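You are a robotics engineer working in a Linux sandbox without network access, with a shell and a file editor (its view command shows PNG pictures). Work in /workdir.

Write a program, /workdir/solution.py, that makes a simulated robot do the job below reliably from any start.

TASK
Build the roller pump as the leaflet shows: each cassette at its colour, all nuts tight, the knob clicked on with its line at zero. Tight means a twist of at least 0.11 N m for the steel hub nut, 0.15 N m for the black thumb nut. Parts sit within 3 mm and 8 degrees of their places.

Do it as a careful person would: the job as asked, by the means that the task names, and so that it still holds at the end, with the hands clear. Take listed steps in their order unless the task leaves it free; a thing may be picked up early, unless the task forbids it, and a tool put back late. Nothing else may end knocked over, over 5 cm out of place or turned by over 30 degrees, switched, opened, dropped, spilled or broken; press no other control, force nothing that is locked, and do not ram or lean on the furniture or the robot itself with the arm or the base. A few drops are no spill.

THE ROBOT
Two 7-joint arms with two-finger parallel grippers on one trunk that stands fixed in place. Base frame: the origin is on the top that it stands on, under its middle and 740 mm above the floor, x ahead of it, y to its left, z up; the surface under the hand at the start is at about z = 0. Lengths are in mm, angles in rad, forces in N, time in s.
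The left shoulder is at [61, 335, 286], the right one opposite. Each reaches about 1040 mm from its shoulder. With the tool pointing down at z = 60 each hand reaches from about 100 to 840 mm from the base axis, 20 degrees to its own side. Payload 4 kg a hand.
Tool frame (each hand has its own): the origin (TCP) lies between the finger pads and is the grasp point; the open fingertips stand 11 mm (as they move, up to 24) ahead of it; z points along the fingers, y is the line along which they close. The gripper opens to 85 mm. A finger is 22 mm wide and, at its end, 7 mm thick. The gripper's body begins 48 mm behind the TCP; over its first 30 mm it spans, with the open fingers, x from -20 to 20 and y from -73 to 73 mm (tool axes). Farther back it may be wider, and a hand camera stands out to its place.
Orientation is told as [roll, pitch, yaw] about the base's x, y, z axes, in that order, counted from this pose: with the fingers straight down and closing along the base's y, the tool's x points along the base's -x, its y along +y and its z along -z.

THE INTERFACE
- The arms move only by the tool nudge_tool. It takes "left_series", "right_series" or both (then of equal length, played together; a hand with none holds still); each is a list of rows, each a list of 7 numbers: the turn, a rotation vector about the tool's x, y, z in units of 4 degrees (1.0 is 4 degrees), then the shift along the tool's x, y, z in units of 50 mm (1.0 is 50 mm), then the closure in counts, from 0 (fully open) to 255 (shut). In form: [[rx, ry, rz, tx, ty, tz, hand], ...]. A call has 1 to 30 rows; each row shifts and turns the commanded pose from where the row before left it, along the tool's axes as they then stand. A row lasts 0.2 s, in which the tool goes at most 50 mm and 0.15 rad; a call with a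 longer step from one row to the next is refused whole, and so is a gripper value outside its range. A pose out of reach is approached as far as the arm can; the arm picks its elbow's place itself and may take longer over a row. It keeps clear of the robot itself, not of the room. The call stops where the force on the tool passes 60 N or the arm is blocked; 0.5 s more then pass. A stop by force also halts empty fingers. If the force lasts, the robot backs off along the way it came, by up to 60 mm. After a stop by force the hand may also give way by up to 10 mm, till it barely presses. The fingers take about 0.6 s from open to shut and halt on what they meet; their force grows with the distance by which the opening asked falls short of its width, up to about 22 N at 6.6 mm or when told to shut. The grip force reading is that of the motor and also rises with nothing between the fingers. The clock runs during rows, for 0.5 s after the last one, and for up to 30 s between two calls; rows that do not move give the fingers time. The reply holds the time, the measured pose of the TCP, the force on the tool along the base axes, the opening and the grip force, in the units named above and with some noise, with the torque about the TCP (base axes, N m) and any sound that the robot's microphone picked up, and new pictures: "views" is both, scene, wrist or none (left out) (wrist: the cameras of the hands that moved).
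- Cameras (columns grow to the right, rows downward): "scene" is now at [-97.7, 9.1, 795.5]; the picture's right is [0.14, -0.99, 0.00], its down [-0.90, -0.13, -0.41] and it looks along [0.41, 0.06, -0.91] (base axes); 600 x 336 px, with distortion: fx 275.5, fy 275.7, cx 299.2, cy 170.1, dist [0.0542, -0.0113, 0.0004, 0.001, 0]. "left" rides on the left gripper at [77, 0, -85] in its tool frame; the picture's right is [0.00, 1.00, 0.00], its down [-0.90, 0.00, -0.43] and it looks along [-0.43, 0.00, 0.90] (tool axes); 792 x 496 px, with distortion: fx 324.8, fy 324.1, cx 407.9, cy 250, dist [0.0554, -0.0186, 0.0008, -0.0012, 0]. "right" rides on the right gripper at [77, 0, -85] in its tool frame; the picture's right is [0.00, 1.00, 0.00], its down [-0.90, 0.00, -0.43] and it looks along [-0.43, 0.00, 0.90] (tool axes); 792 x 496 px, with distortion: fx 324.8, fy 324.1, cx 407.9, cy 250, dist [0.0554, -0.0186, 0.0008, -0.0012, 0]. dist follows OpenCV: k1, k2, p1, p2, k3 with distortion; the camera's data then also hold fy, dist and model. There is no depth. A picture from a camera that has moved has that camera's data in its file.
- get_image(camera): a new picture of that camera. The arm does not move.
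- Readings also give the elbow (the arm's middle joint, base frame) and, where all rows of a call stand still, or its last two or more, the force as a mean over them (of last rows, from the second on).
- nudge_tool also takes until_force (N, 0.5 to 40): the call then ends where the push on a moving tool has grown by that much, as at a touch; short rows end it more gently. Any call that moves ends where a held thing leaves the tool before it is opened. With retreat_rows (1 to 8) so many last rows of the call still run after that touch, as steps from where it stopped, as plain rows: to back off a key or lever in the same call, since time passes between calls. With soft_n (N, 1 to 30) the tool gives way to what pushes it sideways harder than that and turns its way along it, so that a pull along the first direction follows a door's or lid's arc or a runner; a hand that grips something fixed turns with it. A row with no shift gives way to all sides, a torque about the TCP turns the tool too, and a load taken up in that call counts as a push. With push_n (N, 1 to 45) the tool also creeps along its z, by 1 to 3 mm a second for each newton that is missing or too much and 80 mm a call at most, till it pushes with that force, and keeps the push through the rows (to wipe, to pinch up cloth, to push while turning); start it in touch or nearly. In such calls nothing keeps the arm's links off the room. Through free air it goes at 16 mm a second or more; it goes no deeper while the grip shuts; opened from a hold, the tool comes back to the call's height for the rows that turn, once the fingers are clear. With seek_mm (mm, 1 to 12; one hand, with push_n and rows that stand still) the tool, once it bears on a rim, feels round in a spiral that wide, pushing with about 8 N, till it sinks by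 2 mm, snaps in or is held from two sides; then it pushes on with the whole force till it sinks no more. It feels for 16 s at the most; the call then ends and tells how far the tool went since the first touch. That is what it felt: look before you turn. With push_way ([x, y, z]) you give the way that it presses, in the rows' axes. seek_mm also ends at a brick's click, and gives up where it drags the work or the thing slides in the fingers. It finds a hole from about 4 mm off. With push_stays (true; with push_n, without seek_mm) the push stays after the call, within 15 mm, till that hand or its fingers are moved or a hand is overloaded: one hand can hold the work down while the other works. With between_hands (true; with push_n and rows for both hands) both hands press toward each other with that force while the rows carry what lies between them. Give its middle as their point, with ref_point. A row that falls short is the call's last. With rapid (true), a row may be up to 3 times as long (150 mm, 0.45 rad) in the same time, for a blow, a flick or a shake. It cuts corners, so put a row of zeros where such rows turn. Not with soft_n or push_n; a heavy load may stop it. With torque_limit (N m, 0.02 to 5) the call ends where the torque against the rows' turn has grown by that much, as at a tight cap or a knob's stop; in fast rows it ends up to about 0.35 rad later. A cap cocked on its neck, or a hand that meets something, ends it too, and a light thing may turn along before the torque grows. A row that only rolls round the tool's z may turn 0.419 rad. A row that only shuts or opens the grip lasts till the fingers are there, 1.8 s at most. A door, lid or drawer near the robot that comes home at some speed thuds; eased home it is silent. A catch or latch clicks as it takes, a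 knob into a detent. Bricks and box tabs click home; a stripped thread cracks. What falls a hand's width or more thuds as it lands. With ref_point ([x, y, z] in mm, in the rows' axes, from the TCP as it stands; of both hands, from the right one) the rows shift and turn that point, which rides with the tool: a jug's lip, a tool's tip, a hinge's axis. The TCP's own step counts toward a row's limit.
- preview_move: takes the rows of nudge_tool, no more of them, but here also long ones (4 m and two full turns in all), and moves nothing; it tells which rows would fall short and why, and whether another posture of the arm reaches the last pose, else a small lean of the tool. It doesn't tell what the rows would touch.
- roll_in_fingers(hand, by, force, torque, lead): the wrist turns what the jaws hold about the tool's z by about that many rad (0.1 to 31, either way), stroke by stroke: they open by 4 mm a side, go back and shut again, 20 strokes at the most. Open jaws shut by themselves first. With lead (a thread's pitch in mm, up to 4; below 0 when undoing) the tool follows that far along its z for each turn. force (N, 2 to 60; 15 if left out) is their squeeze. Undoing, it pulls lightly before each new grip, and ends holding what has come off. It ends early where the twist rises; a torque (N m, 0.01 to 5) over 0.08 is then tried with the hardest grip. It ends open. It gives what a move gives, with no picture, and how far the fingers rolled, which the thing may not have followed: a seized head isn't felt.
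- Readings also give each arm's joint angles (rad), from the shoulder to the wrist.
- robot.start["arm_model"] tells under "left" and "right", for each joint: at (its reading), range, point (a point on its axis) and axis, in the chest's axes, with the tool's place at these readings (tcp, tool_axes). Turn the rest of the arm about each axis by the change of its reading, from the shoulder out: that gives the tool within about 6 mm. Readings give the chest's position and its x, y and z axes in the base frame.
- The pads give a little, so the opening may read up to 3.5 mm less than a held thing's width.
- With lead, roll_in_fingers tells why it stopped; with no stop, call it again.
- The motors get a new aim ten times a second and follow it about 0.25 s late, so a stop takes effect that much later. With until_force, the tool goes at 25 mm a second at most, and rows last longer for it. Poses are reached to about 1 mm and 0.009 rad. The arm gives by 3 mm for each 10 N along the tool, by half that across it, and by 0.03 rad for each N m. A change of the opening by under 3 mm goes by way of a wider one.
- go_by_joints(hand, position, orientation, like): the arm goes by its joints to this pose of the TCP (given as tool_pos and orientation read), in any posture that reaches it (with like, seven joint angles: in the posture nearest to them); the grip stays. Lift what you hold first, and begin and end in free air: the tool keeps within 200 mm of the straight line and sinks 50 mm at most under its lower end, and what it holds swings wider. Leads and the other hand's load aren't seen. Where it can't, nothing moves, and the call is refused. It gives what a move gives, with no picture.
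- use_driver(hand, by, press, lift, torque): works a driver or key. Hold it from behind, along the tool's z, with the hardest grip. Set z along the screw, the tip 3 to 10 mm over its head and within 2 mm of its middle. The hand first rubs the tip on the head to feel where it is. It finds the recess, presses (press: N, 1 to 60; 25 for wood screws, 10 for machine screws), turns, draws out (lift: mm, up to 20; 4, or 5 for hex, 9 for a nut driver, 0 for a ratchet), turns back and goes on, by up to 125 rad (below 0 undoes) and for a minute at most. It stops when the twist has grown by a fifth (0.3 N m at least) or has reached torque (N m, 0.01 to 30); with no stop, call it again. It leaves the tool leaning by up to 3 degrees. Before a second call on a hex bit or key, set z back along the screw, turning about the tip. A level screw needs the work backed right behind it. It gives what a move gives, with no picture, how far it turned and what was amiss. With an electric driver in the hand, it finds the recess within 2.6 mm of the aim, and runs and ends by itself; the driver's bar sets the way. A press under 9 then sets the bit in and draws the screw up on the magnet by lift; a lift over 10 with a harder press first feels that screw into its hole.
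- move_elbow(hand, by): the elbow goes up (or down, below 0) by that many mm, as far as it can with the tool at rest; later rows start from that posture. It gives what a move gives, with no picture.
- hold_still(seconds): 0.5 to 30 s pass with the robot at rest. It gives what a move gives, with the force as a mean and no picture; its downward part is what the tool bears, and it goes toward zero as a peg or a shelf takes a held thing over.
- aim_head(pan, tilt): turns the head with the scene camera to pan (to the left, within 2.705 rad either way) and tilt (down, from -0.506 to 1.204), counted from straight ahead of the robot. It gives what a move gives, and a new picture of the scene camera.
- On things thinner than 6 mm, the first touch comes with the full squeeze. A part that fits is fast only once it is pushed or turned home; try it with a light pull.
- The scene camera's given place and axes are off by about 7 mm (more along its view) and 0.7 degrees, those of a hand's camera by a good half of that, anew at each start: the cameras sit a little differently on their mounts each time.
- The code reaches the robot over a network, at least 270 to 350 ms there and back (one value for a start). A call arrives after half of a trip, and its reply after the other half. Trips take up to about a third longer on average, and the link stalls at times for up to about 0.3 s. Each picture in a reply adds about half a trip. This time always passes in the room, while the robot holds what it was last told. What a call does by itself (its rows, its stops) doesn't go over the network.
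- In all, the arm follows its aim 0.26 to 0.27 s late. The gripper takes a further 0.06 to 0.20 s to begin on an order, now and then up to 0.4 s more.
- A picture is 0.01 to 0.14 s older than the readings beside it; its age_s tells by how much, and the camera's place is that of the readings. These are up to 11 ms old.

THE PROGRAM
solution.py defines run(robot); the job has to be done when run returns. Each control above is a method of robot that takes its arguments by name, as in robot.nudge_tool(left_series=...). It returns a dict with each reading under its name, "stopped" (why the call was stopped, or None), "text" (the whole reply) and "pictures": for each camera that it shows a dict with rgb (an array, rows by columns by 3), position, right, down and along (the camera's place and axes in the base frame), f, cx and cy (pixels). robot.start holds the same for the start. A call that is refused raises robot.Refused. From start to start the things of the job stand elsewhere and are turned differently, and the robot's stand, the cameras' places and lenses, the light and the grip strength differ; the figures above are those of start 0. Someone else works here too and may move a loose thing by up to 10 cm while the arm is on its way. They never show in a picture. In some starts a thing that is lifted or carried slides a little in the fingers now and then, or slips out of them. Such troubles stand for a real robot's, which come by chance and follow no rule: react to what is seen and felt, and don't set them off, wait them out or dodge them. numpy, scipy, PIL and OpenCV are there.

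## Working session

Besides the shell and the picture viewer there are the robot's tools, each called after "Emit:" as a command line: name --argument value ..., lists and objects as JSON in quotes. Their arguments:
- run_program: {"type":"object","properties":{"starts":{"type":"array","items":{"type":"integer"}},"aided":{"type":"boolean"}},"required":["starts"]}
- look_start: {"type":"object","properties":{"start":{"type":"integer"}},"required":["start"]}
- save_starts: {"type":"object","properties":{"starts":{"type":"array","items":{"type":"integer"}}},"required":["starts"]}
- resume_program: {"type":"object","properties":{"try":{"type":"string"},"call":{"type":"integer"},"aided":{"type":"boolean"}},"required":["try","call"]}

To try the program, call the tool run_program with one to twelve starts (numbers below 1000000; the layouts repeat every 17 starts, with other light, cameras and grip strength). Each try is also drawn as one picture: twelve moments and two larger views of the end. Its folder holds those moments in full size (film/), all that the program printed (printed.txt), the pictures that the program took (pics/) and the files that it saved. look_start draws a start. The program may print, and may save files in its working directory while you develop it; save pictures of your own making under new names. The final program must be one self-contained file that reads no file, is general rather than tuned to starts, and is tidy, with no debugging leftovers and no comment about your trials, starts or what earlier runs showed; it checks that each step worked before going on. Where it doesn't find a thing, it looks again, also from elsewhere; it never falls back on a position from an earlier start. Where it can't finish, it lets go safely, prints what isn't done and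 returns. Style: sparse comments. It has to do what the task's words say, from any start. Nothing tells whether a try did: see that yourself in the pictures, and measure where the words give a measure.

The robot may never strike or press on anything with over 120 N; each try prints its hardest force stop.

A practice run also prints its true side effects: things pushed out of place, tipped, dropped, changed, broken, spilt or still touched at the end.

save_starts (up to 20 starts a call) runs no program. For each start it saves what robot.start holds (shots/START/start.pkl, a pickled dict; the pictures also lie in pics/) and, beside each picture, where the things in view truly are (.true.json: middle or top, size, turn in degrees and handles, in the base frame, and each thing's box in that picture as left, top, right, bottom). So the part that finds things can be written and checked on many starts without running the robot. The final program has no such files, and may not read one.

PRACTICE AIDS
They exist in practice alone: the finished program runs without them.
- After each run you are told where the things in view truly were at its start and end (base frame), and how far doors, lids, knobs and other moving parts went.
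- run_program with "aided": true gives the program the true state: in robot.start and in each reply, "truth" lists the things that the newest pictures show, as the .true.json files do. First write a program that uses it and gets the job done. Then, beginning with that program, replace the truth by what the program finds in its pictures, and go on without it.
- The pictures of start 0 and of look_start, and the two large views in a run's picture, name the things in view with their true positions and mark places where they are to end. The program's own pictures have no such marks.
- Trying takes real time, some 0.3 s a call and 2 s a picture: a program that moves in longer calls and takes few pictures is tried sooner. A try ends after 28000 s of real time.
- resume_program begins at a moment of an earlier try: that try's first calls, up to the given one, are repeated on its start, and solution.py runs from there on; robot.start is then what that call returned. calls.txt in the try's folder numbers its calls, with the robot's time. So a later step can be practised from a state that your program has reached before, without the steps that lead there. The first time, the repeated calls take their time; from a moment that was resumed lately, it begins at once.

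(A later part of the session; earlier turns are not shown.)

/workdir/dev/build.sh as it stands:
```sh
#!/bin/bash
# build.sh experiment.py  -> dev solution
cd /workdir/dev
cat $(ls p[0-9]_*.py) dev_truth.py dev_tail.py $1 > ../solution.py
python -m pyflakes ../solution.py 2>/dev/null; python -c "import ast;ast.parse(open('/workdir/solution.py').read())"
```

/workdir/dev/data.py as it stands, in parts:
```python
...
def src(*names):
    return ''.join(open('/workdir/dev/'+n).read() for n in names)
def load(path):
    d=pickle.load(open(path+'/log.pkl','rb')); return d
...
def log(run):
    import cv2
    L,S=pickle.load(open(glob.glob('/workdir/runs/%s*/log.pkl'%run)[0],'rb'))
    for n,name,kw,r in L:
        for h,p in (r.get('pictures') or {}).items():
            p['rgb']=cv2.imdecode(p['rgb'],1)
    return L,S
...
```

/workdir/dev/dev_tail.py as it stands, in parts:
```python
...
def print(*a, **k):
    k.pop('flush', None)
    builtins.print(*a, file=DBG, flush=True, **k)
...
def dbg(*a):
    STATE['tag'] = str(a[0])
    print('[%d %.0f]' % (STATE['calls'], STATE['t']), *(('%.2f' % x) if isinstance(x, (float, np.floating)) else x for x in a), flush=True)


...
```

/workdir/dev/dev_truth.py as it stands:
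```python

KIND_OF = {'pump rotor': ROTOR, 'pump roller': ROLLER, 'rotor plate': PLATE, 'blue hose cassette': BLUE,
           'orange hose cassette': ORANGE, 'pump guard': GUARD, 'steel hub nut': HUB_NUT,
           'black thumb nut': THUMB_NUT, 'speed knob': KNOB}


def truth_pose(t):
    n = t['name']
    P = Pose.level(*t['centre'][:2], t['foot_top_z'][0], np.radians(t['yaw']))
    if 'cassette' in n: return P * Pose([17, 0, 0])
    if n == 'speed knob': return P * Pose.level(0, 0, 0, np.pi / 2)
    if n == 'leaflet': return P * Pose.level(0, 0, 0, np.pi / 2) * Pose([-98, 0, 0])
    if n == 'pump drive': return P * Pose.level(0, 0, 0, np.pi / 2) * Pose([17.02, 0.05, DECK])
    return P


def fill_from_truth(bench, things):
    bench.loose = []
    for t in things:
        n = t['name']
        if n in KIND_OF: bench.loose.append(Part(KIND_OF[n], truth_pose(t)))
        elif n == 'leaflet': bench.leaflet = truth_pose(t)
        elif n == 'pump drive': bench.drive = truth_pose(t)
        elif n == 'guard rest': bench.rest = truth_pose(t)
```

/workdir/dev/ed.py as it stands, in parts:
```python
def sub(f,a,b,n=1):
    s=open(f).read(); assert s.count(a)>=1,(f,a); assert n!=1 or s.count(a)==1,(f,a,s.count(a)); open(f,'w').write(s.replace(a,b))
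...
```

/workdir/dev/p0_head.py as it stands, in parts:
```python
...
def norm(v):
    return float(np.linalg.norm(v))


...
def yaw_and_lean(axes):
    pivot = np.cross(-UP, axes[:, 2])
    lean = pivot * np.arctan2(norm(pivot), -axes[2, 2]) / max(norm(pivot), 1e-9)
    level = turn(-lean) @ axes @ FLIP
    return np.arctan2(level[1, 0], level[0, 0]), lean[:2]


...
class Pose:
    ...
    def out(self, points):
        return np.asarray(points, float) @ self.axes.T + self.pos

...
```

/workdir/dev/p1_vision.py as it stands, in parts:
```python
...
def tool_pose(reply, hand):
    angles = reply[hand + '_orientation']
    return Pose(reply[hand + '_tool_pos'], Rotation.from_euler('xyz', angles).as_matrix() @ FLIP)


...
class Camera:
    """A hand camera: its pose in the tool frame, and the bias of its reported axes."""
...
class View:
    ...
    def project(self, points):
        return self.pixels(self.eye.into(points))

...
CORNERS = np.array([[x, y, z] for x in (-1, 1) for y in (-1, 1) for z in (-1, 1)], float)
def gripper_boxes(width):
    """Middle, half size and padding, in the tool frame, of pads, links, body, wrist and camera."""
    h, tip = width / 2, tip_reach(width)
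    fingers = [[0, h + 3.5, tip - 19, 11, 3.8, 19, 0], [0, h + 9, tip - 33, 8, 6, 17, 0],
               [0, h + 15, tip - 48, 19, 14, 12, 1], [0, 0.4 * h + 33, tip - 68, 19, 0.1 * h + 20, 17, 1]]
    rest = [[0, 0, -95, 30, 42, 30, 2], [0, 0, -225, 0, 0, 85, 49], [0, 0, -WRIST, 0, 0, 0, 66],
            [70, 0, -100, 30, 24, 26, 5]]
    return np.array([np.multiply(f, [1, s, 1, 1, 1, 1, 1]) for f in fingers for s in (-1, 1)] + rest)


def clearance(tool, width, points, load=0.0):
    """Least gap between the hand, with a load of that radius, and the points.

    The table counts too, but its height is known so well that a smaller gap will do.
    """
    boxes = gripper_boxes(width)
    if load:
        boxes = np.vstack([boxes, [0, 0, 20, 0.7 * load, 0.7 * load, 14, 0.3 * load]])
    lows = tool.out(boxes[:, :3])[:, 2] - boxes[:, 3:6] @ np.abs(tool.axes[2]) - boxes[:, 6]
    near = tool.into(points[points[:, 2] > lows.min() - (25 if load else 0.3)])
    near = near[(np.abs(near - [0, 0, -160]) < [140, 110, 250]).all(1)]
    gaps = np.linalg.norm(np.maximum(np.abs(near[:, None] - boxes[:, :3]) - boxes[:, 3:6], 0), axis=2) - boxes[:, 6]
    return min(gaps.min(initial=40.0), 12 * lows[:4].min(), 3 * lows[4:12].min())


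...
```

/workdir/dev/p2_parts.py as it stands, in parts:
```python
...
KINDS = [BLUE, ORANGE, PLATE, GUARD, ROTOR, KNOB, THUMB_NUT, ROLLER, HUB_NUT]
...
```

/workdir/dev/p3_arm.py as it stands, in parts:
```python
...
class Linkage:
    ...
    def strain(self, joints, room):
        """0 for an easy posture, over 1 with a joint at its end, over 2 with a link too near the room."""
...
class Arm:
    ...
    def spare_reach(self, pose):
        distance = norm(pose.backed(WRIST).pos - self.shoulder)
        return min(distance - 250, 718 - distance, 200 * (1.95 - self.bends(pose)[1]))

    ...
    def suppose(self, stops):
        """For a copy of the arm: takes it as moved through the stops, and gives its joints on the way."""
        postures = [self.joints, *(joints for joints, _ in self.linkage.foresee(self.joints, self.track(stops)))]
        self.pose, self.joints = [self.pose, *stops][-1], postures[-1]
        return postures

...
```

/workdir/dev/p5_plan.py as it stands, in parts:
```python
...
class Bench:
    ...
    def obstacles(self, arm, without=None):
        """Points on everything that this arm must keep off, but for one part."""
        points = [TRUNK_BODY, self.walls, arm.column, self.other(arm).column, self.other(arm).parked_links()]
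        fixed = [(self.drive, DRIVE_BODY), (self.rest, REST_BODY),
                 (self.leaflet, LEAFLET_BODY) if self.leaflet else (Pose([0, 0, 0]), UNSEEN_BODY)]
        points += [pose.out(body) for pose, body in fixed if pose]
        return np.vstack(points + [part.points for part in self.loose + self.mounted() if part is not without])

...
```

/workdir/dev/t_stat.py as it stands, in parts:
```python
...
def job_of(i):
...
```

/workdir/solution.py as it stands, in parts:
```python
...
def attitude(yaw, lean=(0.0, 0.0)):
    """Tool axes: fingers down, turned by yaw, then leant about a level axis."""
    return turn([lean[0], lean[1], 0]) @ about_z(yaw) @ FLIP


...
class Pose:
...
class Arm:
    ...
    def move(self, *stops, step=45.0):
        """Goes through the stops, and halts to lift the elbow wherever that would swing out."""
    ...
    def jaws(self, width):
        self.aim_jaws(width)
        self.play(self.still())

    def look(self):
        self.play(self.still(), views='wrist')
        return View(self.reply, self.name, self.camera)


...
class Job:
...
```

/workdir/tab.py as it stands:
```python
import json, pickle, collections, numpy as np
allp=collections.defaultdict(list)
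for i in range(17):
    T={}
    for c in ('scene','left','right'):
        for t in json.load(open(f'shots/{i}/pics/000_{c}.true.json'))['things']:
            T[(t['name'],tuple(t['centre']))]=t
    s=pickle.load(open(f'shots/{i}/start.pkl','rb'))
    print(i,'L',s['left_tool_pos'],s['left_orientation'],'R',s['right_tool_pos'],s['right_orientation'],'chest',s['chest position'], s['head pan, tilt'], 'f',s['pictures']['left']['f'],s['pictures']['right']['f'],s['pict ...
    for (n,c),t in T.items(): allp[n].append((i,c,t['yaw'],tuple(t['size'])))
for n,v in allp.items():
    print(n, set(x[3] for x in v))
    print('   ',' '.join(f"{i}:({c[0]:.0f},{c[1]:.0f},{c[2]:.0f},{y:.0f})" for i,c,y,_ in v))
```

View /tmp/f.png

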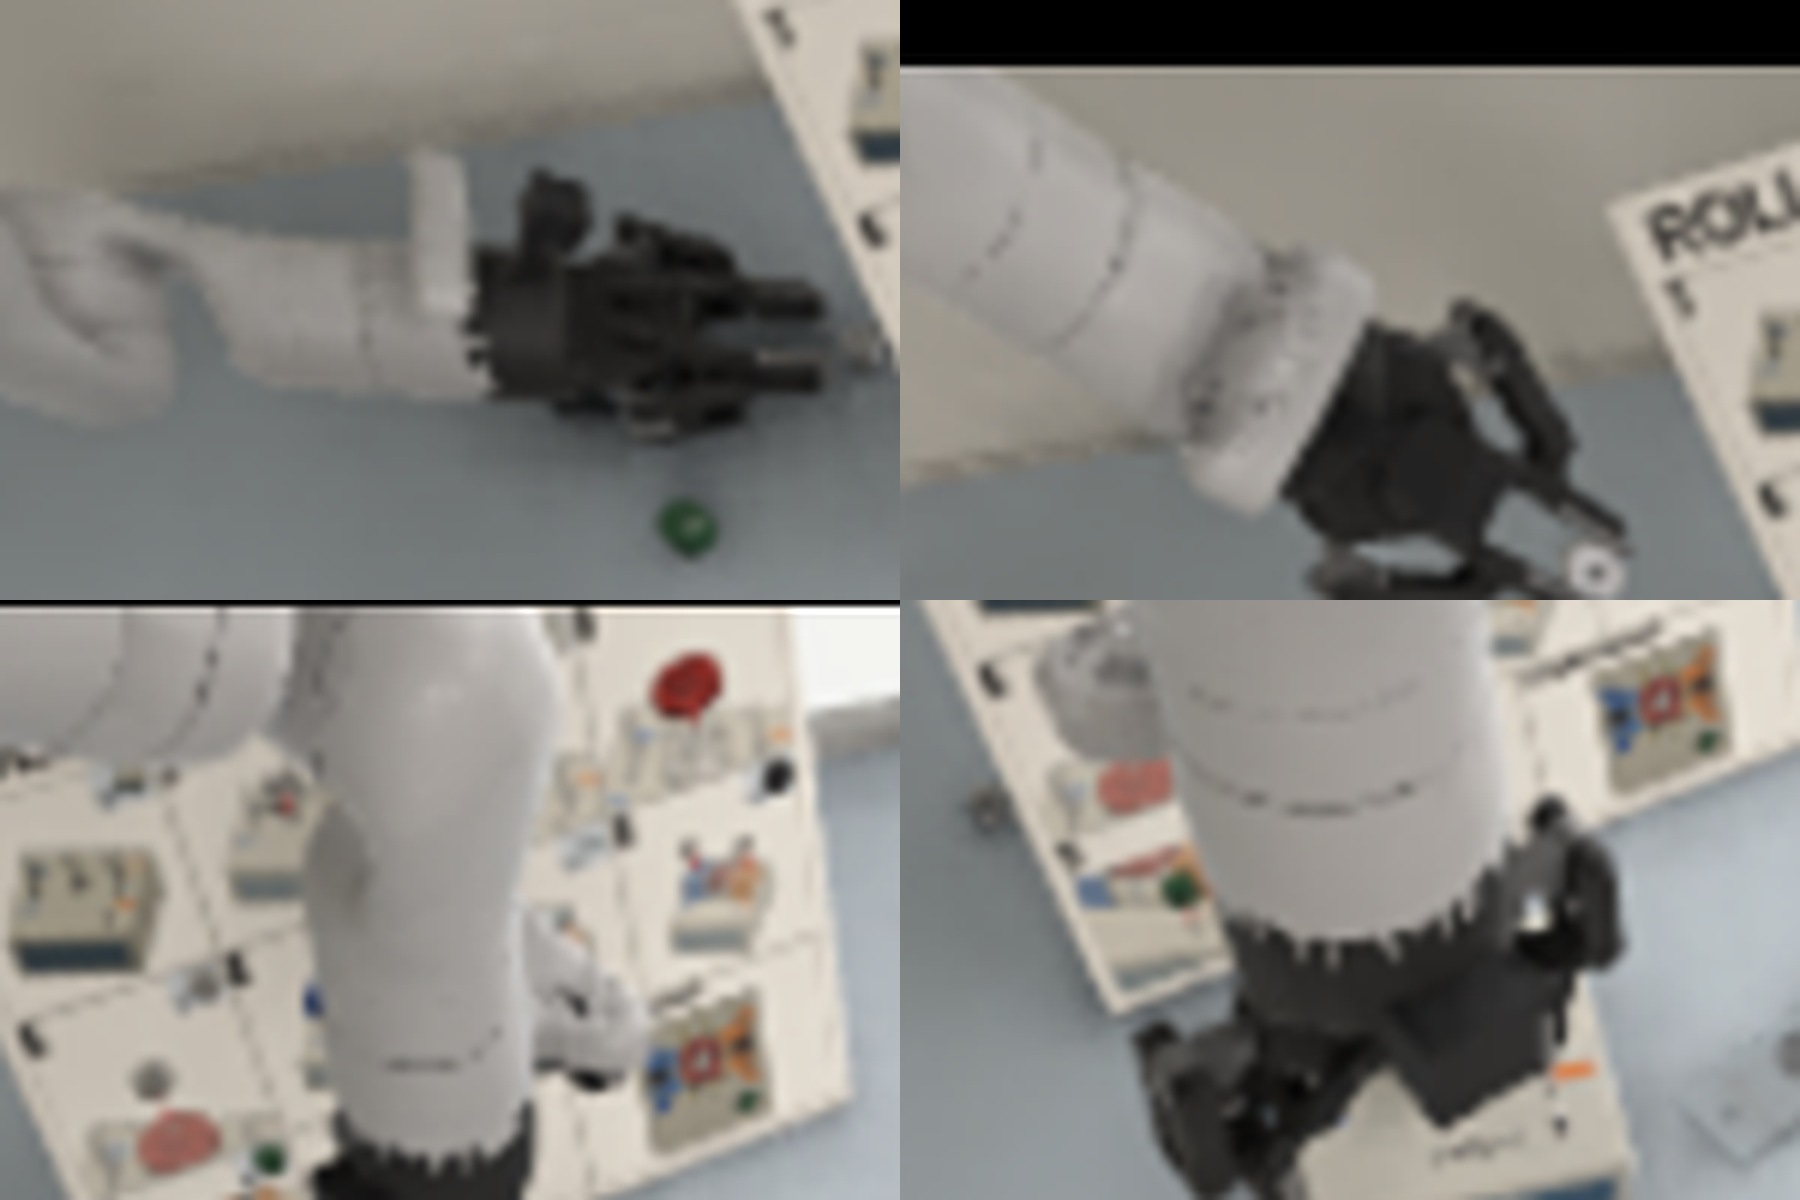

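```bash
cd /workdir/dev
cat > x12.py <<'EOF'


def experiment(robot):
    job = Job(robot)
    left, right = job.arms
    left.move(Pose([330, 330, 420], attitude(-2.6)))
    right.move(Pose([330, -100, 330], attitude(-2.2)))
    right.jaws(37)
    right.move(Pose([330, 130, 230], attitude(np.pi, (1.35, 0))), step=30)
    for yaw in (np.pi, -np.pi / 2, np.pi / 2):
        right.move(Pose([330, 130, 230], attitude(yaw, (1.35, 0))), step=30)
        left.move(Pose([350, 40, 430], attitude(np.pi)), step=30)
        left.look()
        dbg('shot', right.pose.pos, left.pose.pos)
EOF
./build.sh x12.py; python tab.py 2>/dev/null | head -5; python ../tab.py | head -30
```

```text
Traceback (most recent call last):
  File "/workdir/dev/../tab.py", line 6, in <module>
    for t in json.load(open(f'shots/{i}/pics/000_{c}.true.json'))['things']:
                       ~~~~^^^^^^^^^^^^^^^^^^^^^^^^^^^^^^^^^^^^^
FileNotFoundError: [Errno 2] No such file or directory: 'shots/0/pics/000_scene.true.json'
```

```bash
cd /workdir/dev; cat > f2.py <<'EOF'
from t_stat import *
job=job_of(0); b=job.bench
class R: start=pickle.load(open('../shots/0/start.pkl','rb')); Refused=KeyError
left,right=Arm(R,'left'),Arm(R,'right')
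print(b.leaflet.pos,b.drive.pos)
def go(a,p):
    js=a.suppose([p]); pts=b.obstacles(a)
    print(a.name,p.pos,round(a.spare_reach(p)),round(clearance(p,85,pts)),np.round(js[-1],2).tolist(),round(max(a.linkage.strain(j,cKDTree(pts)) for j in js),2))
go(left,Pose([330, 330, 420], attitude(-2.6)))
go(right,Pose([330, -100, 330], attitude(-2.2)))
for yaw in (np.pi, -np.pi / 2, np.pi / 2):
    go(right,Pose([330, 130, 230], attitude(yaw, (1.35, 0))))
go(left,Pose([350, 40, 430], attitude(np.pi)))
EOF
python f2.py
```

```text
[468. -52.   0.] [340.   0.  60.]
left [330. 330. 420.] 60 40 [0.55, -0.13, 0.46, 1.61, 0.06, 1.65, -0.62] 0.16
right [ 330. -100.  330.] 117 40 [1.07, 0.11, 0.42, 1.68, -0.05, 1.37, 0.3] 0.0
right [330. 130. 230.] 63 40 [0.72, 0.7, 0.26, 2.32, -2.07, 1.43, 1.37] 0.0
right [330. 130. 230.] 63 40 [0.9, 0.74, 0.52, 2.32, -2.07, 1.58, 2.85] 0.15
right [330. 130. 230.] 63 40 [0.53, 0.69, 0.01, 2.31, -2.07, 1.29, -0.13] 0.15
left [350.  40. 430.] 47 40 [0.89, 0.23, 0.14, 1.2, -0.03, 1.71, -0.75] 0.16
```

Emit:
run_program --starts '[0]' --aided true

```text
start 0: the program ran to its end; ended at 33 s after 14 calls; force stops 0; side effects: none; picture: runs/028_start0/film.png
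truly, at the start (base frame, mm): pump rotor middle [334.0, 426.0, 16.0], turned -30.0 degrees; pump roller middle [223.0, 76.0, 9.0], turned -108.0 degrees; pump roller middle [132.0, 201.0, 9.0], turned -133.0 degrees; pump roller middle [329.0, 203.0, 9.0], turned 66.0 degrees; pump roller middle [285.0, 273.0, 9.0], turned -23.0 degrees; rotor plate middle [485.0, 399.0, 7.0], turned 79.0 degrees; blue hose cassette middle [162.0, -47.0, 18.0], turned 67.0 degrees; orange hose cassette middle [81.0, -200.0, 18.0], turned 23.0 degrees; pump guard middle [325.0, -185.0, 16.0], turned -72.0 degrees; steel hub nut middle [390.0, 249.0, 7.0], turned 104.0 degrees; black thumb nut middle [347.0, -297.0, 7.0], turned -173.0 degrees; black thumb nut middle [439.0, -360.0, 7.0], turned -42.0 degrees; speed knob middle [507.0, 288.0, 9.0], turned -46.0 degrees; pump drive middle [323.0, 0.0, 54.0], turned -90.0 degrees; leaflet middle [566.0, -59.0, 133.0], turned -94.0 degrees; guard rest middle [325.0, -185.0, 7.0], turned -72.0 degrees
truly, at the end (base frame, mm): pump rotor middle [334.0, 426.0, 16.0], turned -30.0 degrees; pump roller middle [223.0, 76.0, 9.0], turned -108.0 degrees; pump roller middle [132.0, 201.0, 9.0], turned -133.0 degrees; pump roller middle [329.0, 203.0, 9.0], turned 66.0 degrees; pump roller middle [285.0, 273.0, 9.0], turned -23.0 degrees; rotor plate middle [485.0, 399.0, 7.0], turned 79.0 degrees; blue hose cassette middle [162.0, -47.0, 18.0], turned 67.0 degrees; orange hose cassette middle [81.0, -200.0, 18.0], turned 23.0 degrees; pump guard middle [325.0, -185.0, 16.0], turned -72.0 degrees; steel hub nut middle [390.0, 249.0, 7.0], turned 104.0 degrees; black thumb nut middle [347.0, -297.0, 7.0], turned -173.0 degrees; black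 thumb nut middle [439.0, -360.0, 7.0], turned -42.0 degrees; speed knob middle [507.0, 288.0, 9.0], turned -46.0 degrees; pump drive middle [323.0, 0.0, 54.0], turned -90.0 degrees; leaflet middle [566.0, -59.0, 133.0], turned -94.0 degrees; guard rest middle [325.0, -185.0, 7.0], turned -72.0 degrees
```

```bash
cd /workdir/dev; cp final_v1.py ../solution.py; cat data.py | head -50; cat ../runs/028_start0/dbg.txt; cat > f3.py <<'EOF'
from data import *
exec(src('p0_head.py','p1_vision.py'))
LOG,_=pickle.load(open('../runs/028_start0/log.pkl','rb'))
ims=[]
for c,name,kw,r in LOG:
    if r.get('pictures'):
        p=r['pictures']['left']; p['rgb']=cv2.imdecode(p['rgb'],1)
        v=View(r,'left',Camera()); t=tool_pose(r,'right')
        im=cv2.resize(np.clip(255*(v.rgb/255)**0.6,0,255).astype(np.uint8)[...,::-1].copy(),None,fx=2,fy=2,interpolation=cv2.INTER_CUBIC)
        for b in gripper_boxes(r['right_width']):
            P=2*v.project(t.out(b[:3]+CORNERS*(b[3:6]+b[6]*np.array([1,1,b[6]<10]))))
            cv2.polylines(im,[cv2.convexHull(P.astype(np.int32))],True,(0,0,255),1)
        ims.append(im[100:900,200:1400])
for i,im in enumerate(ims): cv2.imwrite(f'/tmp/h{i}.png',im)
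cv2.imwrite('/tmp/f.png',np.vstack(ims))
EOF
python f3.py
```

```text
import pickle, glob, sys
def src(*names):
    return ''.join(open('/workdir/dev/'+n).read() for n in names)
def load(path):
    d=pickle.load(open(path+'/log.pkl','rb')); return d
def mont(ims,cols,scale,out='/tmp/a.png'):
    import cv2, numpy as np
    ims=[cv2.resize(np.ascontiguousarray(i),None,fx=scale,fy=scale,interpolation=cv2.INTER_AREA if scale<1 else cv2.INTER_CUBIC) for i in ims]
    while len(ims)%cols: ims.append(np.zeros_like(ims[0]))
    cv2.imwrite(out,np.clip(np.vstack([np.hstack(ims[i:i+cols]) for i in range(0,len(ims),cols)]),0,255).astype(np.uint8)[:,:,::-1])

def dataset(n,G,calibrated=True):
    """views [(tag,hand,View)], truth, drive pose, start"""
    import pickle
    D=load('/workdir/runs/007_start%d'%n); C=pickle.load(open('/workdir/dev/calcache.pkl','rb'))[n]
    cams={h:G['Camera']() for h in ('left','right')}
    if calibrated:
        for h in cams: cams[h].mount=G['camera_mount'](C[h][0])
    return [(t,h,G['View'](r,h,cams[h])) for t,h,r in D[0]],D[1],G['Pose'].level(*C['left'][1],C['left'][2]),D[2]
STARTS=[1,2,4,6,7,8,9,10,12,13,14,16]
def draw(v,pts,col=(255,0,0),im=None,s=1):
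    import cv2,numpy as np
    im=np.ascontiguousarray(v.rgb.astype(np.uint8)) if im is None else im
    for u in v.project(pts): cv2.circle(im,(int(round((u[0]+.5)*s-.5)),int(round((u[1]+.5)*s-.5))),1 if s==1 else 1,col,-1)
    return im

def log(run):
    import cv2
    L,S=pickle.load(open(glob.glob('/workdir/runs/%s*/log.pkl'%run)[0],'rb'))
    for n,name,kw,r in L:
        for h,p in (r.get('pictures') or {}).items():
            p['rgb']=cv2.imdecode(p['rgb'],1)
    return L,S
def pics(L): return {n:(h,r) for n,name,kw,r in L for h in (r.get('pictures') or {})}

def case_views(c,G):
    import cv2, numpy as np
    out=[]
    for h,r in c['views']:
        e,bi,_=c['snap']['cams'][h=='right']
        cam=G['Camera'](); cam.mount=G['Pose'](*e); cam.biases=list(bi)*8; cam.bias=G['turn'](np.mean(bi,0))
        r={**r,'pictures':{h:{**r['pictures'][h],'rgb':cv2.imdecode(r['pictures'][h]['rgb'],1)}}}
        out.append(G['View'](r,h,cam))
    return out
def crop(v,pt,half_mm,size=192,im=None):
    import cv2, numpy as np
    pt=np.array(pt,float); u=v.project(pt[None])[0]; s=size/(2*half_mm*v.lens[0,0]/v.eye.into(pt)[2])
    M=np.array([[s,0,size/2-s*u[0]],[0,s,size/2-s*u[1]]])
    return cv2.warpAffine(v.rgb if im is None else im,M,(size,size),flags=cv2.INTER_CUBIC),M
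[7 19] shot [330.  129.8 229.5] [350.2  41.7 429.6]
[11 25] shot [329.9 129.9 230.7] [349.6  39.4 430. ]
[14 33] shot [330.3 129.9 229.9] [350.8  39.5 429.7]
cpu 0.44248267
```

View /tmp/f.png

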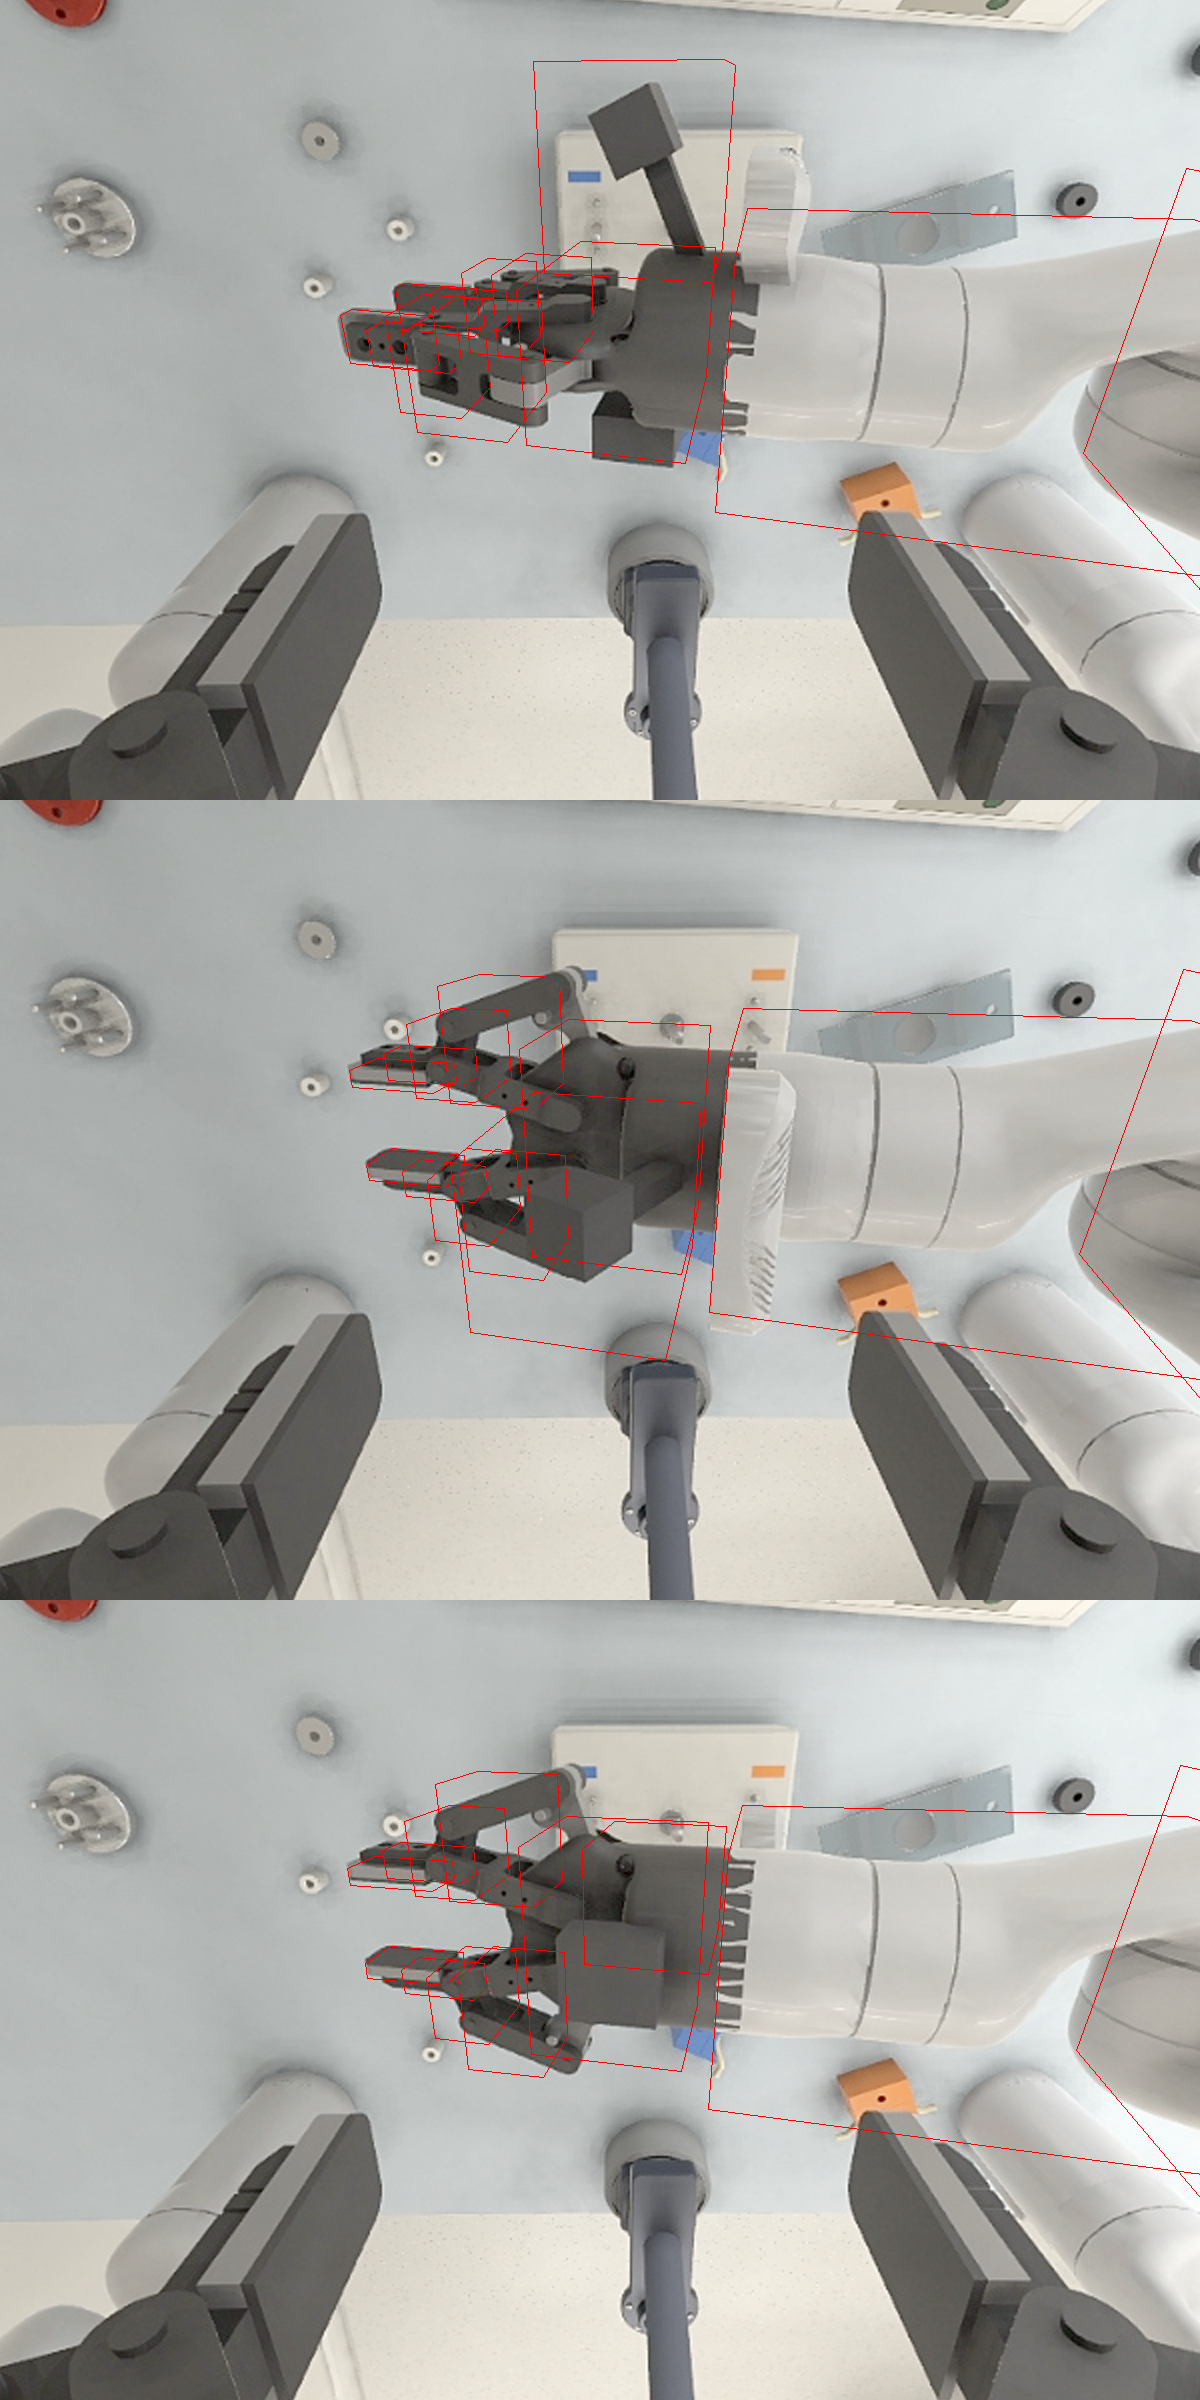

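```bash
cd /workdir/dev; cat ed.py; python - <<'EOF'
from ed import *
s=open('p1_vision.py').read()
old='''    """Middle, half size and padding, in the tool frame, of pads, links, body, wrist and camera."""'''
new='''    """Middle, half size and padding, in the tool frame, of pads, links, body, wrist and what is fixed to them."""'''
assert old in s; s=s.replace(old,new)
old='''            [70, 0, -100, 30, 24, 26, 5]]'''
new='''            [70, 0, -100, 30, 24, 26, 5], [-38, 0, -101, 14, 17, 16, 1], [48, 0, -149, 18, 42, 10, 3]]'''
assert old in s; s=s.replace(old,new)
old='3 * lows[4:12].min())'; assert old in s; s=s.replace(old,'3 * lows[4:14].min())')
open('p1_vision.py','w').write(s)
EOF
sed -i 's/for b in gripper_boxes(r\[.right_width.\]):/for b in gripper_boxes(r["right_width"])[-2:]:/; s/im\[100:900,200:1400\]/cv2.resize(im[140:680,600:1150],None,fx=1.15,fy=1.15)/; s/np.vstack(ims)/np.hstack(ims)/' f3.py; python f3.py; grep -n "gripper_boxes" p*.py
```

```text
def sub(f,a,b,n=1):
    s=open(f).read(); assert s.count(a)>=1,(f,a); assert n!=1 or s.count(a)==1,(f,a,s.count(a)); open(f,'w').write(s.replace(a,b))
def cut(f,a,b,new):
    s=open(f).read(); assert s.count(a)==1,(f,a,s.count(a)); i=s.index(a); j=s.index(b,i+1) if b else len(s); open(f,'w').write(s[:i]+new+s[j:])
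p1_vision.py:79:        for box in gripper_boxes(self.width)[:9]:
p1_vision.py:120:def gripper_boxes(width):
p1_vision.py:135:    boxes = gripper_boxes(width)
```

View /tmp/f.png

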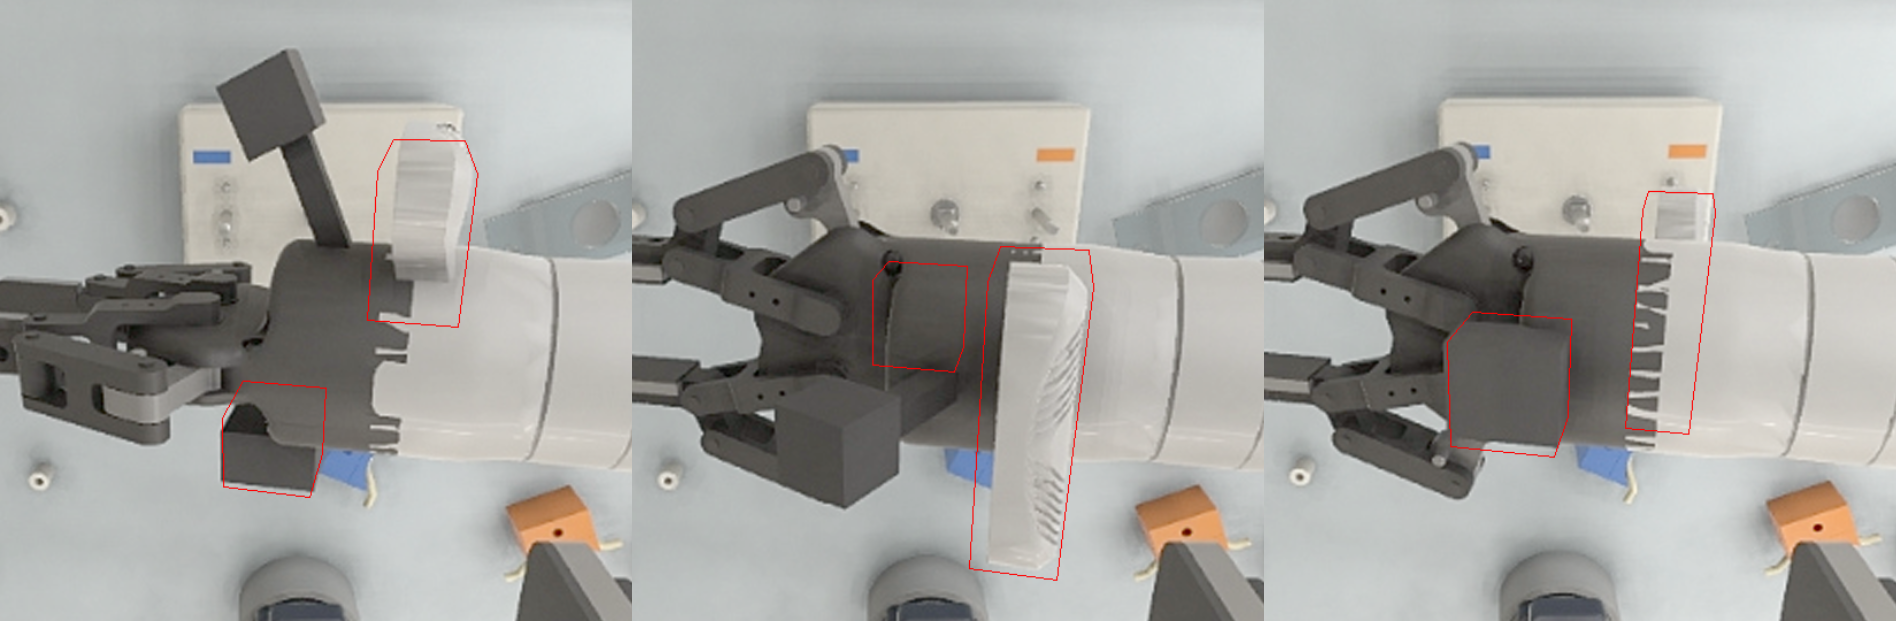

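```bash
cd /workdir/dev; export OMP_NUM_THREADS=1 OPENBLAS_NUM_THREADS=1; python - <<'EOF'
from ed import *
sub('p1_vision.py','[48, 0, -149, 18, 42, 10, 3]','[54, 0, -150, 20, 42, 10, 3]')
sub('p1_vision.py','[0, 0.4 * h + 33, tip - 68, 19, 0.1 * h + 20, 17, 1]','[0, 0.4 * h + 33, tip - 73, 19, 0.1 * h + 20, 22, 1]')
EOF
time python t_stat.py plain
```

```text
(0, [], 5)
(1, ['r:move roller0', 'l:move orange cassette0', 'r:move thumb nut0'], 9)
(2, ['r:move plate0', 'l:move blue cassette0', 'r:move orange cassette0'], 7)
(3, ['l:move roller0', 'r:move orange cassette0', 'r:move thumb nut0'], 7)
(4, ['l:move blue cassette0', 'l:move orange cassette0', 'r:move thumb nut0'], 9)
(5, ['l:move roller0', 'r:move blue cassette0', 'r:move orange cassette0'], 8)
(6, ['r:move blue cassette0', 'r:move orange cassette0'], 7)
(7, ['l:move roller0', 'r:move orange cassette0'], 6)
(8, ['l:move roller0', 'r:move orange cassette0'], 6)
(9, ['l:move plate0', 'r:move blue cassette0', 'r:move orange cassette0'], 7)
(10, ['l:move roller0', 'r:move orange cassette0', 'r:move guard0'], 7)
(11, ['l:move rotor0', 'r:move orange cassette0', 'r:move thumb nut0'], 7)
(12, ['r:move blue cassette0', 'r:move orange cassette0'], 5)
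(13, ['r:move roller0', 'r:move roller0', 'l:move orange cassette0', 'r:move thumb nut0', 'r:move thumb nut0'], 11)
(14, ['r:move orange cassette0'], 5)
(16, ['r:move blue cassette0', 'r:move orange cassette0'], 6)
real	0m57.779s
user	1m50.815s
sys	0m0.103s
```

```bash
cd /workdir/dev; export OMP_NUM_THREADS=1 OPENBLAS_NUM_THREADS=1; mkdir -p /tmp/o22; cp old22/p*.py dev_truth.py layouts.pkl t_stat.py data.py /tmp/o22/; diff old22/p1_vision.py p1_vision.py | head -20; cd /tmp/o22; sed -i "s#/workdir/dev/'+n#/tmp/o22/'+n#" data.py; sed -i "s#\.\./shots#/workdir/shots#" t_stat.py; python t_stat.py plain; cd /workdir/dev; python - <<'EOF'
from data import *
exec(src('p0_head.py','p1_vision.py','p2_parts.py'))
for k in KINDS:
    for i,l in enumerate(k.lies[1:]):
        print(k.name,i+1,len(l.grips),[(round(np.degrees(norm(yaw_and_lean(t.axes)[1]))),round(np.degrees(by))) for w,t,by in l.righting_grasps])
EOF
```

```text
121c121
<     """Middle, half size and padding, in the tool frame, of pads, links, body, wrist and camera."""
---
>     """Middle, half size and padding, in the tool frame, of pads, links, body, wrist and what is fixed to them."""
124c124
<                [0, h + 15, tip - 48, 19, 14, 12, 1], [0, 0.4 * h + 33, tip - 68, 19, 0.1 * h + 20, 17, 1]]
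---
>                [0, h + 15, tip - 48, 19, 14, 12, 1], [0, 0.4 * h + 33, tip - 73, 19, 0.1 * h + 20, 22, 1]]
126c126
<             [70, 0, -100, 30, 24, 26, 5]]
---
>             [70, 0, -100, 30, 24, 26, 5], [-38, 0, -101, 14, 17, 16, 1], [54, 0, -150, 20, 42, 10, 3]]
142c142
<     return min(gaps.min(initial=40.0), 12 * lows[:4].min(), 3 * lows[4:12].min())
---
>     return min(gaps.min(initial=40.0), 12 * lows[:4].min(), 3 * lows[4:14].min())
(0, [], 5)
(1, ['r:move roller0', 'l:move orange cassette0', 'r:move thumb nut0'], 8)
(2, ['r:move plate0', 'l:move blue cassette0', 'r:move orange cassette0'], 7)
(3, ['l:move roller0', 'r:move orange cassette0', 'r:move thumb nut0'], 6)
(4, ['l:move blue cassette0', 'l:move orange cassette0', 'r:move thumb nut0'], 7)
(5, ['l:move roller0', 'r:move blue cassette0', 'r:move orange cassette0'], 7)
(6, ['r:move blue cassette0', 'r:move orange cassette0'], 7)
(7, ['l:move roller0', 'r:move orange cassette0'], 6)
(8, ['r:move roller0', 'r:move orange cassette0'], 6)
(9, ['r:move blue cassette0', 'r:move orange cassette0'], 6)
(10, ['l:move roller0', 'r:move orange cassette0', 'r:move guard0'], 7)
(11, ['l:move rotor0', 'r:move orange cassette0', 'r:move thumb nut0'], 6)
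(12, ['r:move blue cassette0', 'r:move orange cassette0'], 5)
(13, ['r:move roller0', 'r:move roller0', 'l:move orange cassette0', 'r:move thumb nut0', 'r:move thumb nut0'], 9)
(14, ['r:move orange cassette0'], 5)
(16, ['r:move blue cassette0', 'r:move orange cassette0'], 6)
blue cassette 1 3 [(18, 70), (27, 80), (36, 80), (45, 90), (54, 90), (63, 90), (45, 90), (36, 90), (27, 90), (18, 90), (9, 80)]
blue cassette 2 2 [(27, 70), (36, 80), (45, 90), (54, 90), (63, 90), (72, 90), (54, 80), (45, 90), (36, 90), (27, 90), (18, 80), (9, 80), (0, 70)]
orange cassette 1 3 [(18, 70), (27, 80), (36, 80), (45, 90), (54, 90), (63, 90), (45, 90), (36, 90), (27, 90), (18, 90), (9, 80)]
orange cassette 2 2 [(27, 70), (36, 80), (45, 90), (54, 90), (63, 90), (72, 90), (54, 80), (45, 90), (36, 90), (27, 90), (18, 80), (9, 80), (0, 70)]
plate 1 6 [(63, 110), (45, 110), (36, 110), (27, 105)]
rotor 1 6 [(27, 70), (36, 70), (45, 85), (54, 85), (63, 85), (72, 85), (54, 70), (45, 85), (36, 85), (27, 85), (18, 85), (9, 70), (0, 70)]
rotor 2 4 [(18, 70), (27, 70), (36, 70), (45, 85), (54, 85), (63, 100), (72, 100), (54, 85), (45, 100), (36, 100), (27, 85), (18, 85), (9, 70), (0, 70)]
rotor 3 6 [(18, 70), (27, 70), (36, 85), (45, 85), (54, 100), (63, 100), (72, 100), (54, 100), (45, 100), (36, 100), (27, 100), (18, 85), (9, 85), (0, 70), (9, 70)]
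knob 1 6 [(18, 65), (27, 65), (36, 77), (45, 77), (54, 90), (63, 90), (72, 90), (45, 77), (36, 90), (27, 90), (18, 77), (9, 77), (0, 65), (9, 65)]
knob 2 6 [(27, 70), (36, 80), (45, 80), (54, 90), (63, 90), (72, 90), (45, 80), (36, 90), (27, 90), (18, 80), (9, 80), (0, 70)]
thumb nut 1 6 [(9, 32), (0, 42), (9, 42), (18, 42), (27, 42), (36, 42), (45, 42), (54, 42), (63, 42), (72, 42), (45, 42), (36, 42), (27, 42), (18, 42), (9, 42), (0, 42), (9, 42), (18, 42), (27, 42), (36, 32)]
thumb nut 2 6 [(27, 70), (36, 80), (45, 80), (54, 90), (63, 80), (72, 90), (45, 80), (36, 80), (27, 90), (18, 80), (9, 70), (0, 70)]
thumb nut 3 6 [(54, 84), (63, 84), (18, 78), (9, 78)]
roller 1 6 [(27, 70), (36, 70), (45, 80), (54, 90), (63, 80), (45, 80), (36, 70), (27, 90), (18, 80), (9, 80), (0, 70)]
hub nut 1 6 [(9, 32), (0, 42), (9, 42), (18, 42), (27, 42), (36, 42), (45, 42), (54, 42), (63, 42), (72, 42), (45, 42), (36, 42), (27, 42), (18, 42), (9, 42), (0, 42), (9, 42), (18, 42), (27, 42), (36, 32)]
hub nut 2 6 [(27, 70), (36, 80), (45, 80), (54, 90), (63, 80), (72, 90), (45, 80), (36, 80), (27, 90), (18, 80), (9, 70), (0, 70)]
hub nut 3 6 [(54, 84), (63, 84), (18, 78), (9, 78)]
```

```bash
cd /workdir/dev; export OMP_NUM_THREADS=1 OPENBLAS_NUM_THREADS=1; (python t_stat.py tipped 120 > /tmp/tipped.txt 2>&1; python t_edge.py 128 > /tmp/edge.txt 2>&1) & cat mock.py; cat x6.py | head -70
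```

```text
"""Kinematic dry run of solution.py with blind fits."""
import sys,pickle,numpy as np,time
from data import *
G={}; exec(open('/workdir/solution.py').read(),G); globals().update({k:v for k,v in G.items() if k in('Pose','turn','FLIP','Rotation','tool_pose','norm','CAM_AXES','wrap','yaw_and_lean')})
from t_plan import layout
i=int(sys.argv[1]); T,S=layout(i); S=dict(S); S['truth']=T
class Robot:
    class Refused(Exception): pass
    start=S
    def __init__(s):
        s.P={h:tool_pose(S,h) for h in('left','right')}; s.w={h:85. for h in s.P}; s.t=0; s.q={h:np.array(S[h+'_joint angles']) for h in s.P}
        s.K={h:G['Linkage'](S['arm_model'][h],S['chest position']) for h in s.P}
    def reply(s,pics=()):
        r=dict(stopped=None,text='',t=s.t,truth=T,pictures={})
        for h,P in s.P.items():
            r.update({h+'_tool_pos':P.pos.tolist(),h+'_orientation':Rotation.from_matrix(P.axes@FLIP).as_euler('xyz').tolist(),h+'_width':s.w[h],h+'_force':[0,0,0],h+'_wrist_torque':[0,0,0],h+'_joint angles':s.q[h].tolist(),h+'_elbow':[60,330*(1 if h=='left' else -1),700]})
        for h in pics:
            A=s.P[h].axes@CAM_AXES; r['pictures'][h]={**S['pictures'][h],'right':A[:,0],'down':A[:,1],'along':A[:,2]}
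        return r
    def nudge_tool(s,views=None,**kw):
        hs=[]
        for h in s.P:
            rows=kw.get(h+'_series')
            if not rows: continue
            hs.append(h); assert len(rows)<=30
            for r in rows:
                v=np.radians(4)*np.array(r[:3]); d=50*np.array(r[3:6]); assert norm(d)<=50 and (norm(v)<=.15 or not any(r[:2]+r[3:6])),r
                s.P[h]=s.P[h]*Pose(d,turn(v)); s.t+=.2; s.w[h]=85-r[6]/3 if r[6]<255 else Robot.hold
                s.q[h]=s.K[h].follow(s.q[h],s.P[h])
                if (np.abs(s.q[h])>s.K[h].limits[:,1]).any(): print('LIMIT',h,s.q[h])
        s.t+=.85
        return s.reply(hs if views else ())
    def roll_in_fingers(s,hand,**kw): s.w[hand]=32; return {**s.reply(),'stopped':'torque asked for'}
    def move_elbow(s,hand,by): s.q[hand]=s.K[hand].elbow_lifted(s.q[hand]); s.t+=2.6; Robot.lifts+=1; return s.reply()
    hold=lifts=0
G['fit_outline']=lambda V,o,p,start,sp,re,first=None:(np.array(start,float),1.0)
G['locate']=lambda V,k,g,sc,r:(g,1.0,1.0)
tb=G['Bench']([G['Arm'](Robot,'left'),G['Arm'](Robot,'right')]); G['fill_from_truth'](tb,T)
G['find_drive']=lambda V:tb.drive
G['find_table']=lambda V,s:np.array([[-70,tb.drive.pos[1]-700],tb.drive.pos[:2]+[430,700]])
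G['find_leaflet']=lambda c:tb.leaflet
G['search']=lambda c,k,n:[p.pose for p in tb.loose if p.kind is k]
class C:
    def __init__(s,*a): pass
G['Chart']=C
pick=G['Job'].pick
def p2(self,g): Robot.hold=g.width; return pick(self,g)
G['Job'].pick=p2
feel=G['Arm'].feel
G['Arm'].feel=lambda s,g,f,step=4:feel(s,g.raised(6*(f==3)),f,step)
G['Job'].click_on=lambda *a:None
G['Job'].push_home=lambda s,a,g:(a.move(g),True)[1]
G['Job'].start_thread=lambda s,a,seat,g:(a.move(g.raised(6)),True)[1]
import os; os.chdir('/tmp'); t0=time.time(); G['LOG']=type('L',(list,),{'append':lambda s,x:None})(); G['pickle']=type('P',(),{'dump':staticmethod(lambda *a:None)}); G['run'](Robot()); print('cpu',time.time()-t0,'t',G['STATE']['t'],'lifts',Robot.lifts)


def true_state(arm, kind, near):
    c = [x for x in arm.reply.get('truth') or [] if KIND_OF.get(x['name']) is kind]
    c.sort(key=lambda x: norm(np.subtract(x['centre'][:2], near[:2])))
    return c and (c[0]['centre'], c[0]['tilt'])


def experiment(robot):
    job = Job(robot)
    job.persist(job.survey)
    bench = job.bench
    rng = np.random.default_rng(int(robot.start['right_tool_pos'][0] * 10))
    checkpoint(job, 'surveyed')
    order = [ROLLER, HUB_NUT, KNOB, PLATE, THUMB_NUT, ROTOR, BLUE, GUARD]
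    k0 = int(rng.integers(8))
    result = []
    inspect = job.inspect

    def told(guess):
        inspect(guess)
        dbg('   truth', true_state(job.last_arm, guess.kind.upright, guess.pose.pos))
    job.inspect = told

    def mend():
        for _ in range(8):
            if bench.missing():
                job.find_missing(3)
                if bench.missing(): raise Stuck('not found')
            odd = [p for p in bench.loose if p.kind not in KINDS or (p.kind is GUARD and not bench.mountings(p))]
            if not odd: return
            if not any(chain(map(job.bring_out, odd + bench.beside(odd[0])), map(job.slide_out, odd))): raise Trouble('no hand can')
        raise Stuck('rounds')

    def step():
        for arm in job.arms:
            if arm.load: job.set_down(arm)
        mend()

    for kind in (order * 3)[k0:]:
        if STATE['t'] > 560: break
        ways = best_first(g for p in bench.loose if p.kind is kind for g in bench.mountings(p)[:1])
        if not ways: continue
        grasp, t0 = ways[0], STATE['t']
        arm = grasp.arm
        try:
            job.pick(grasp)
            if kind is not GUARD:
                held = Grasp(0, arm, Part(kind, arm.pose * arm.load.pose), arm.load.width, arm.load.pose.inverse())
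                spot = next(bench.free_places(held)).pos
                high = rng.uniform(70, 130)
                for yaw in rng.permutation(AROUND):
                    goal = Pose(spot + high * UP, attitude(yaw) @ turn([0, 1.35, 0]))
                    if (clearance(goal, 85, bench.obstacles(arm)) > 15 and arm.spare_reach(goal) > 20
                            and abs(arm.twist(goal) - np.pi) < 2.2 and bench.route(arm, goal)[1] < 1):
                        job.go(arm, goal)
                        break
            else:
                arm.move(Pose(arm.pose.out([rng.uniform(-40, 40), rng.uniform(-35, 35), 0]), arm.pose.axes))
            arm.jaws(arm.width + 14)
            arm.load = None
            job.get_clear(arm)
            dbg('DROPPED', kind.name, arm.pose.pos)
        except Trouble as e:
            dbg('trouble in setup', e)
            job.get_clear(arm)
        n0, t1 = STATE['calls'], STATE['t']
        try:
            job.persist(step)
            result.append('%s %.0fs' % (kind.name, STATE['t'] - t1))
```

```bash
cd /workdir/dev; ./build.sh x10.py
```

```text
(no output)
```

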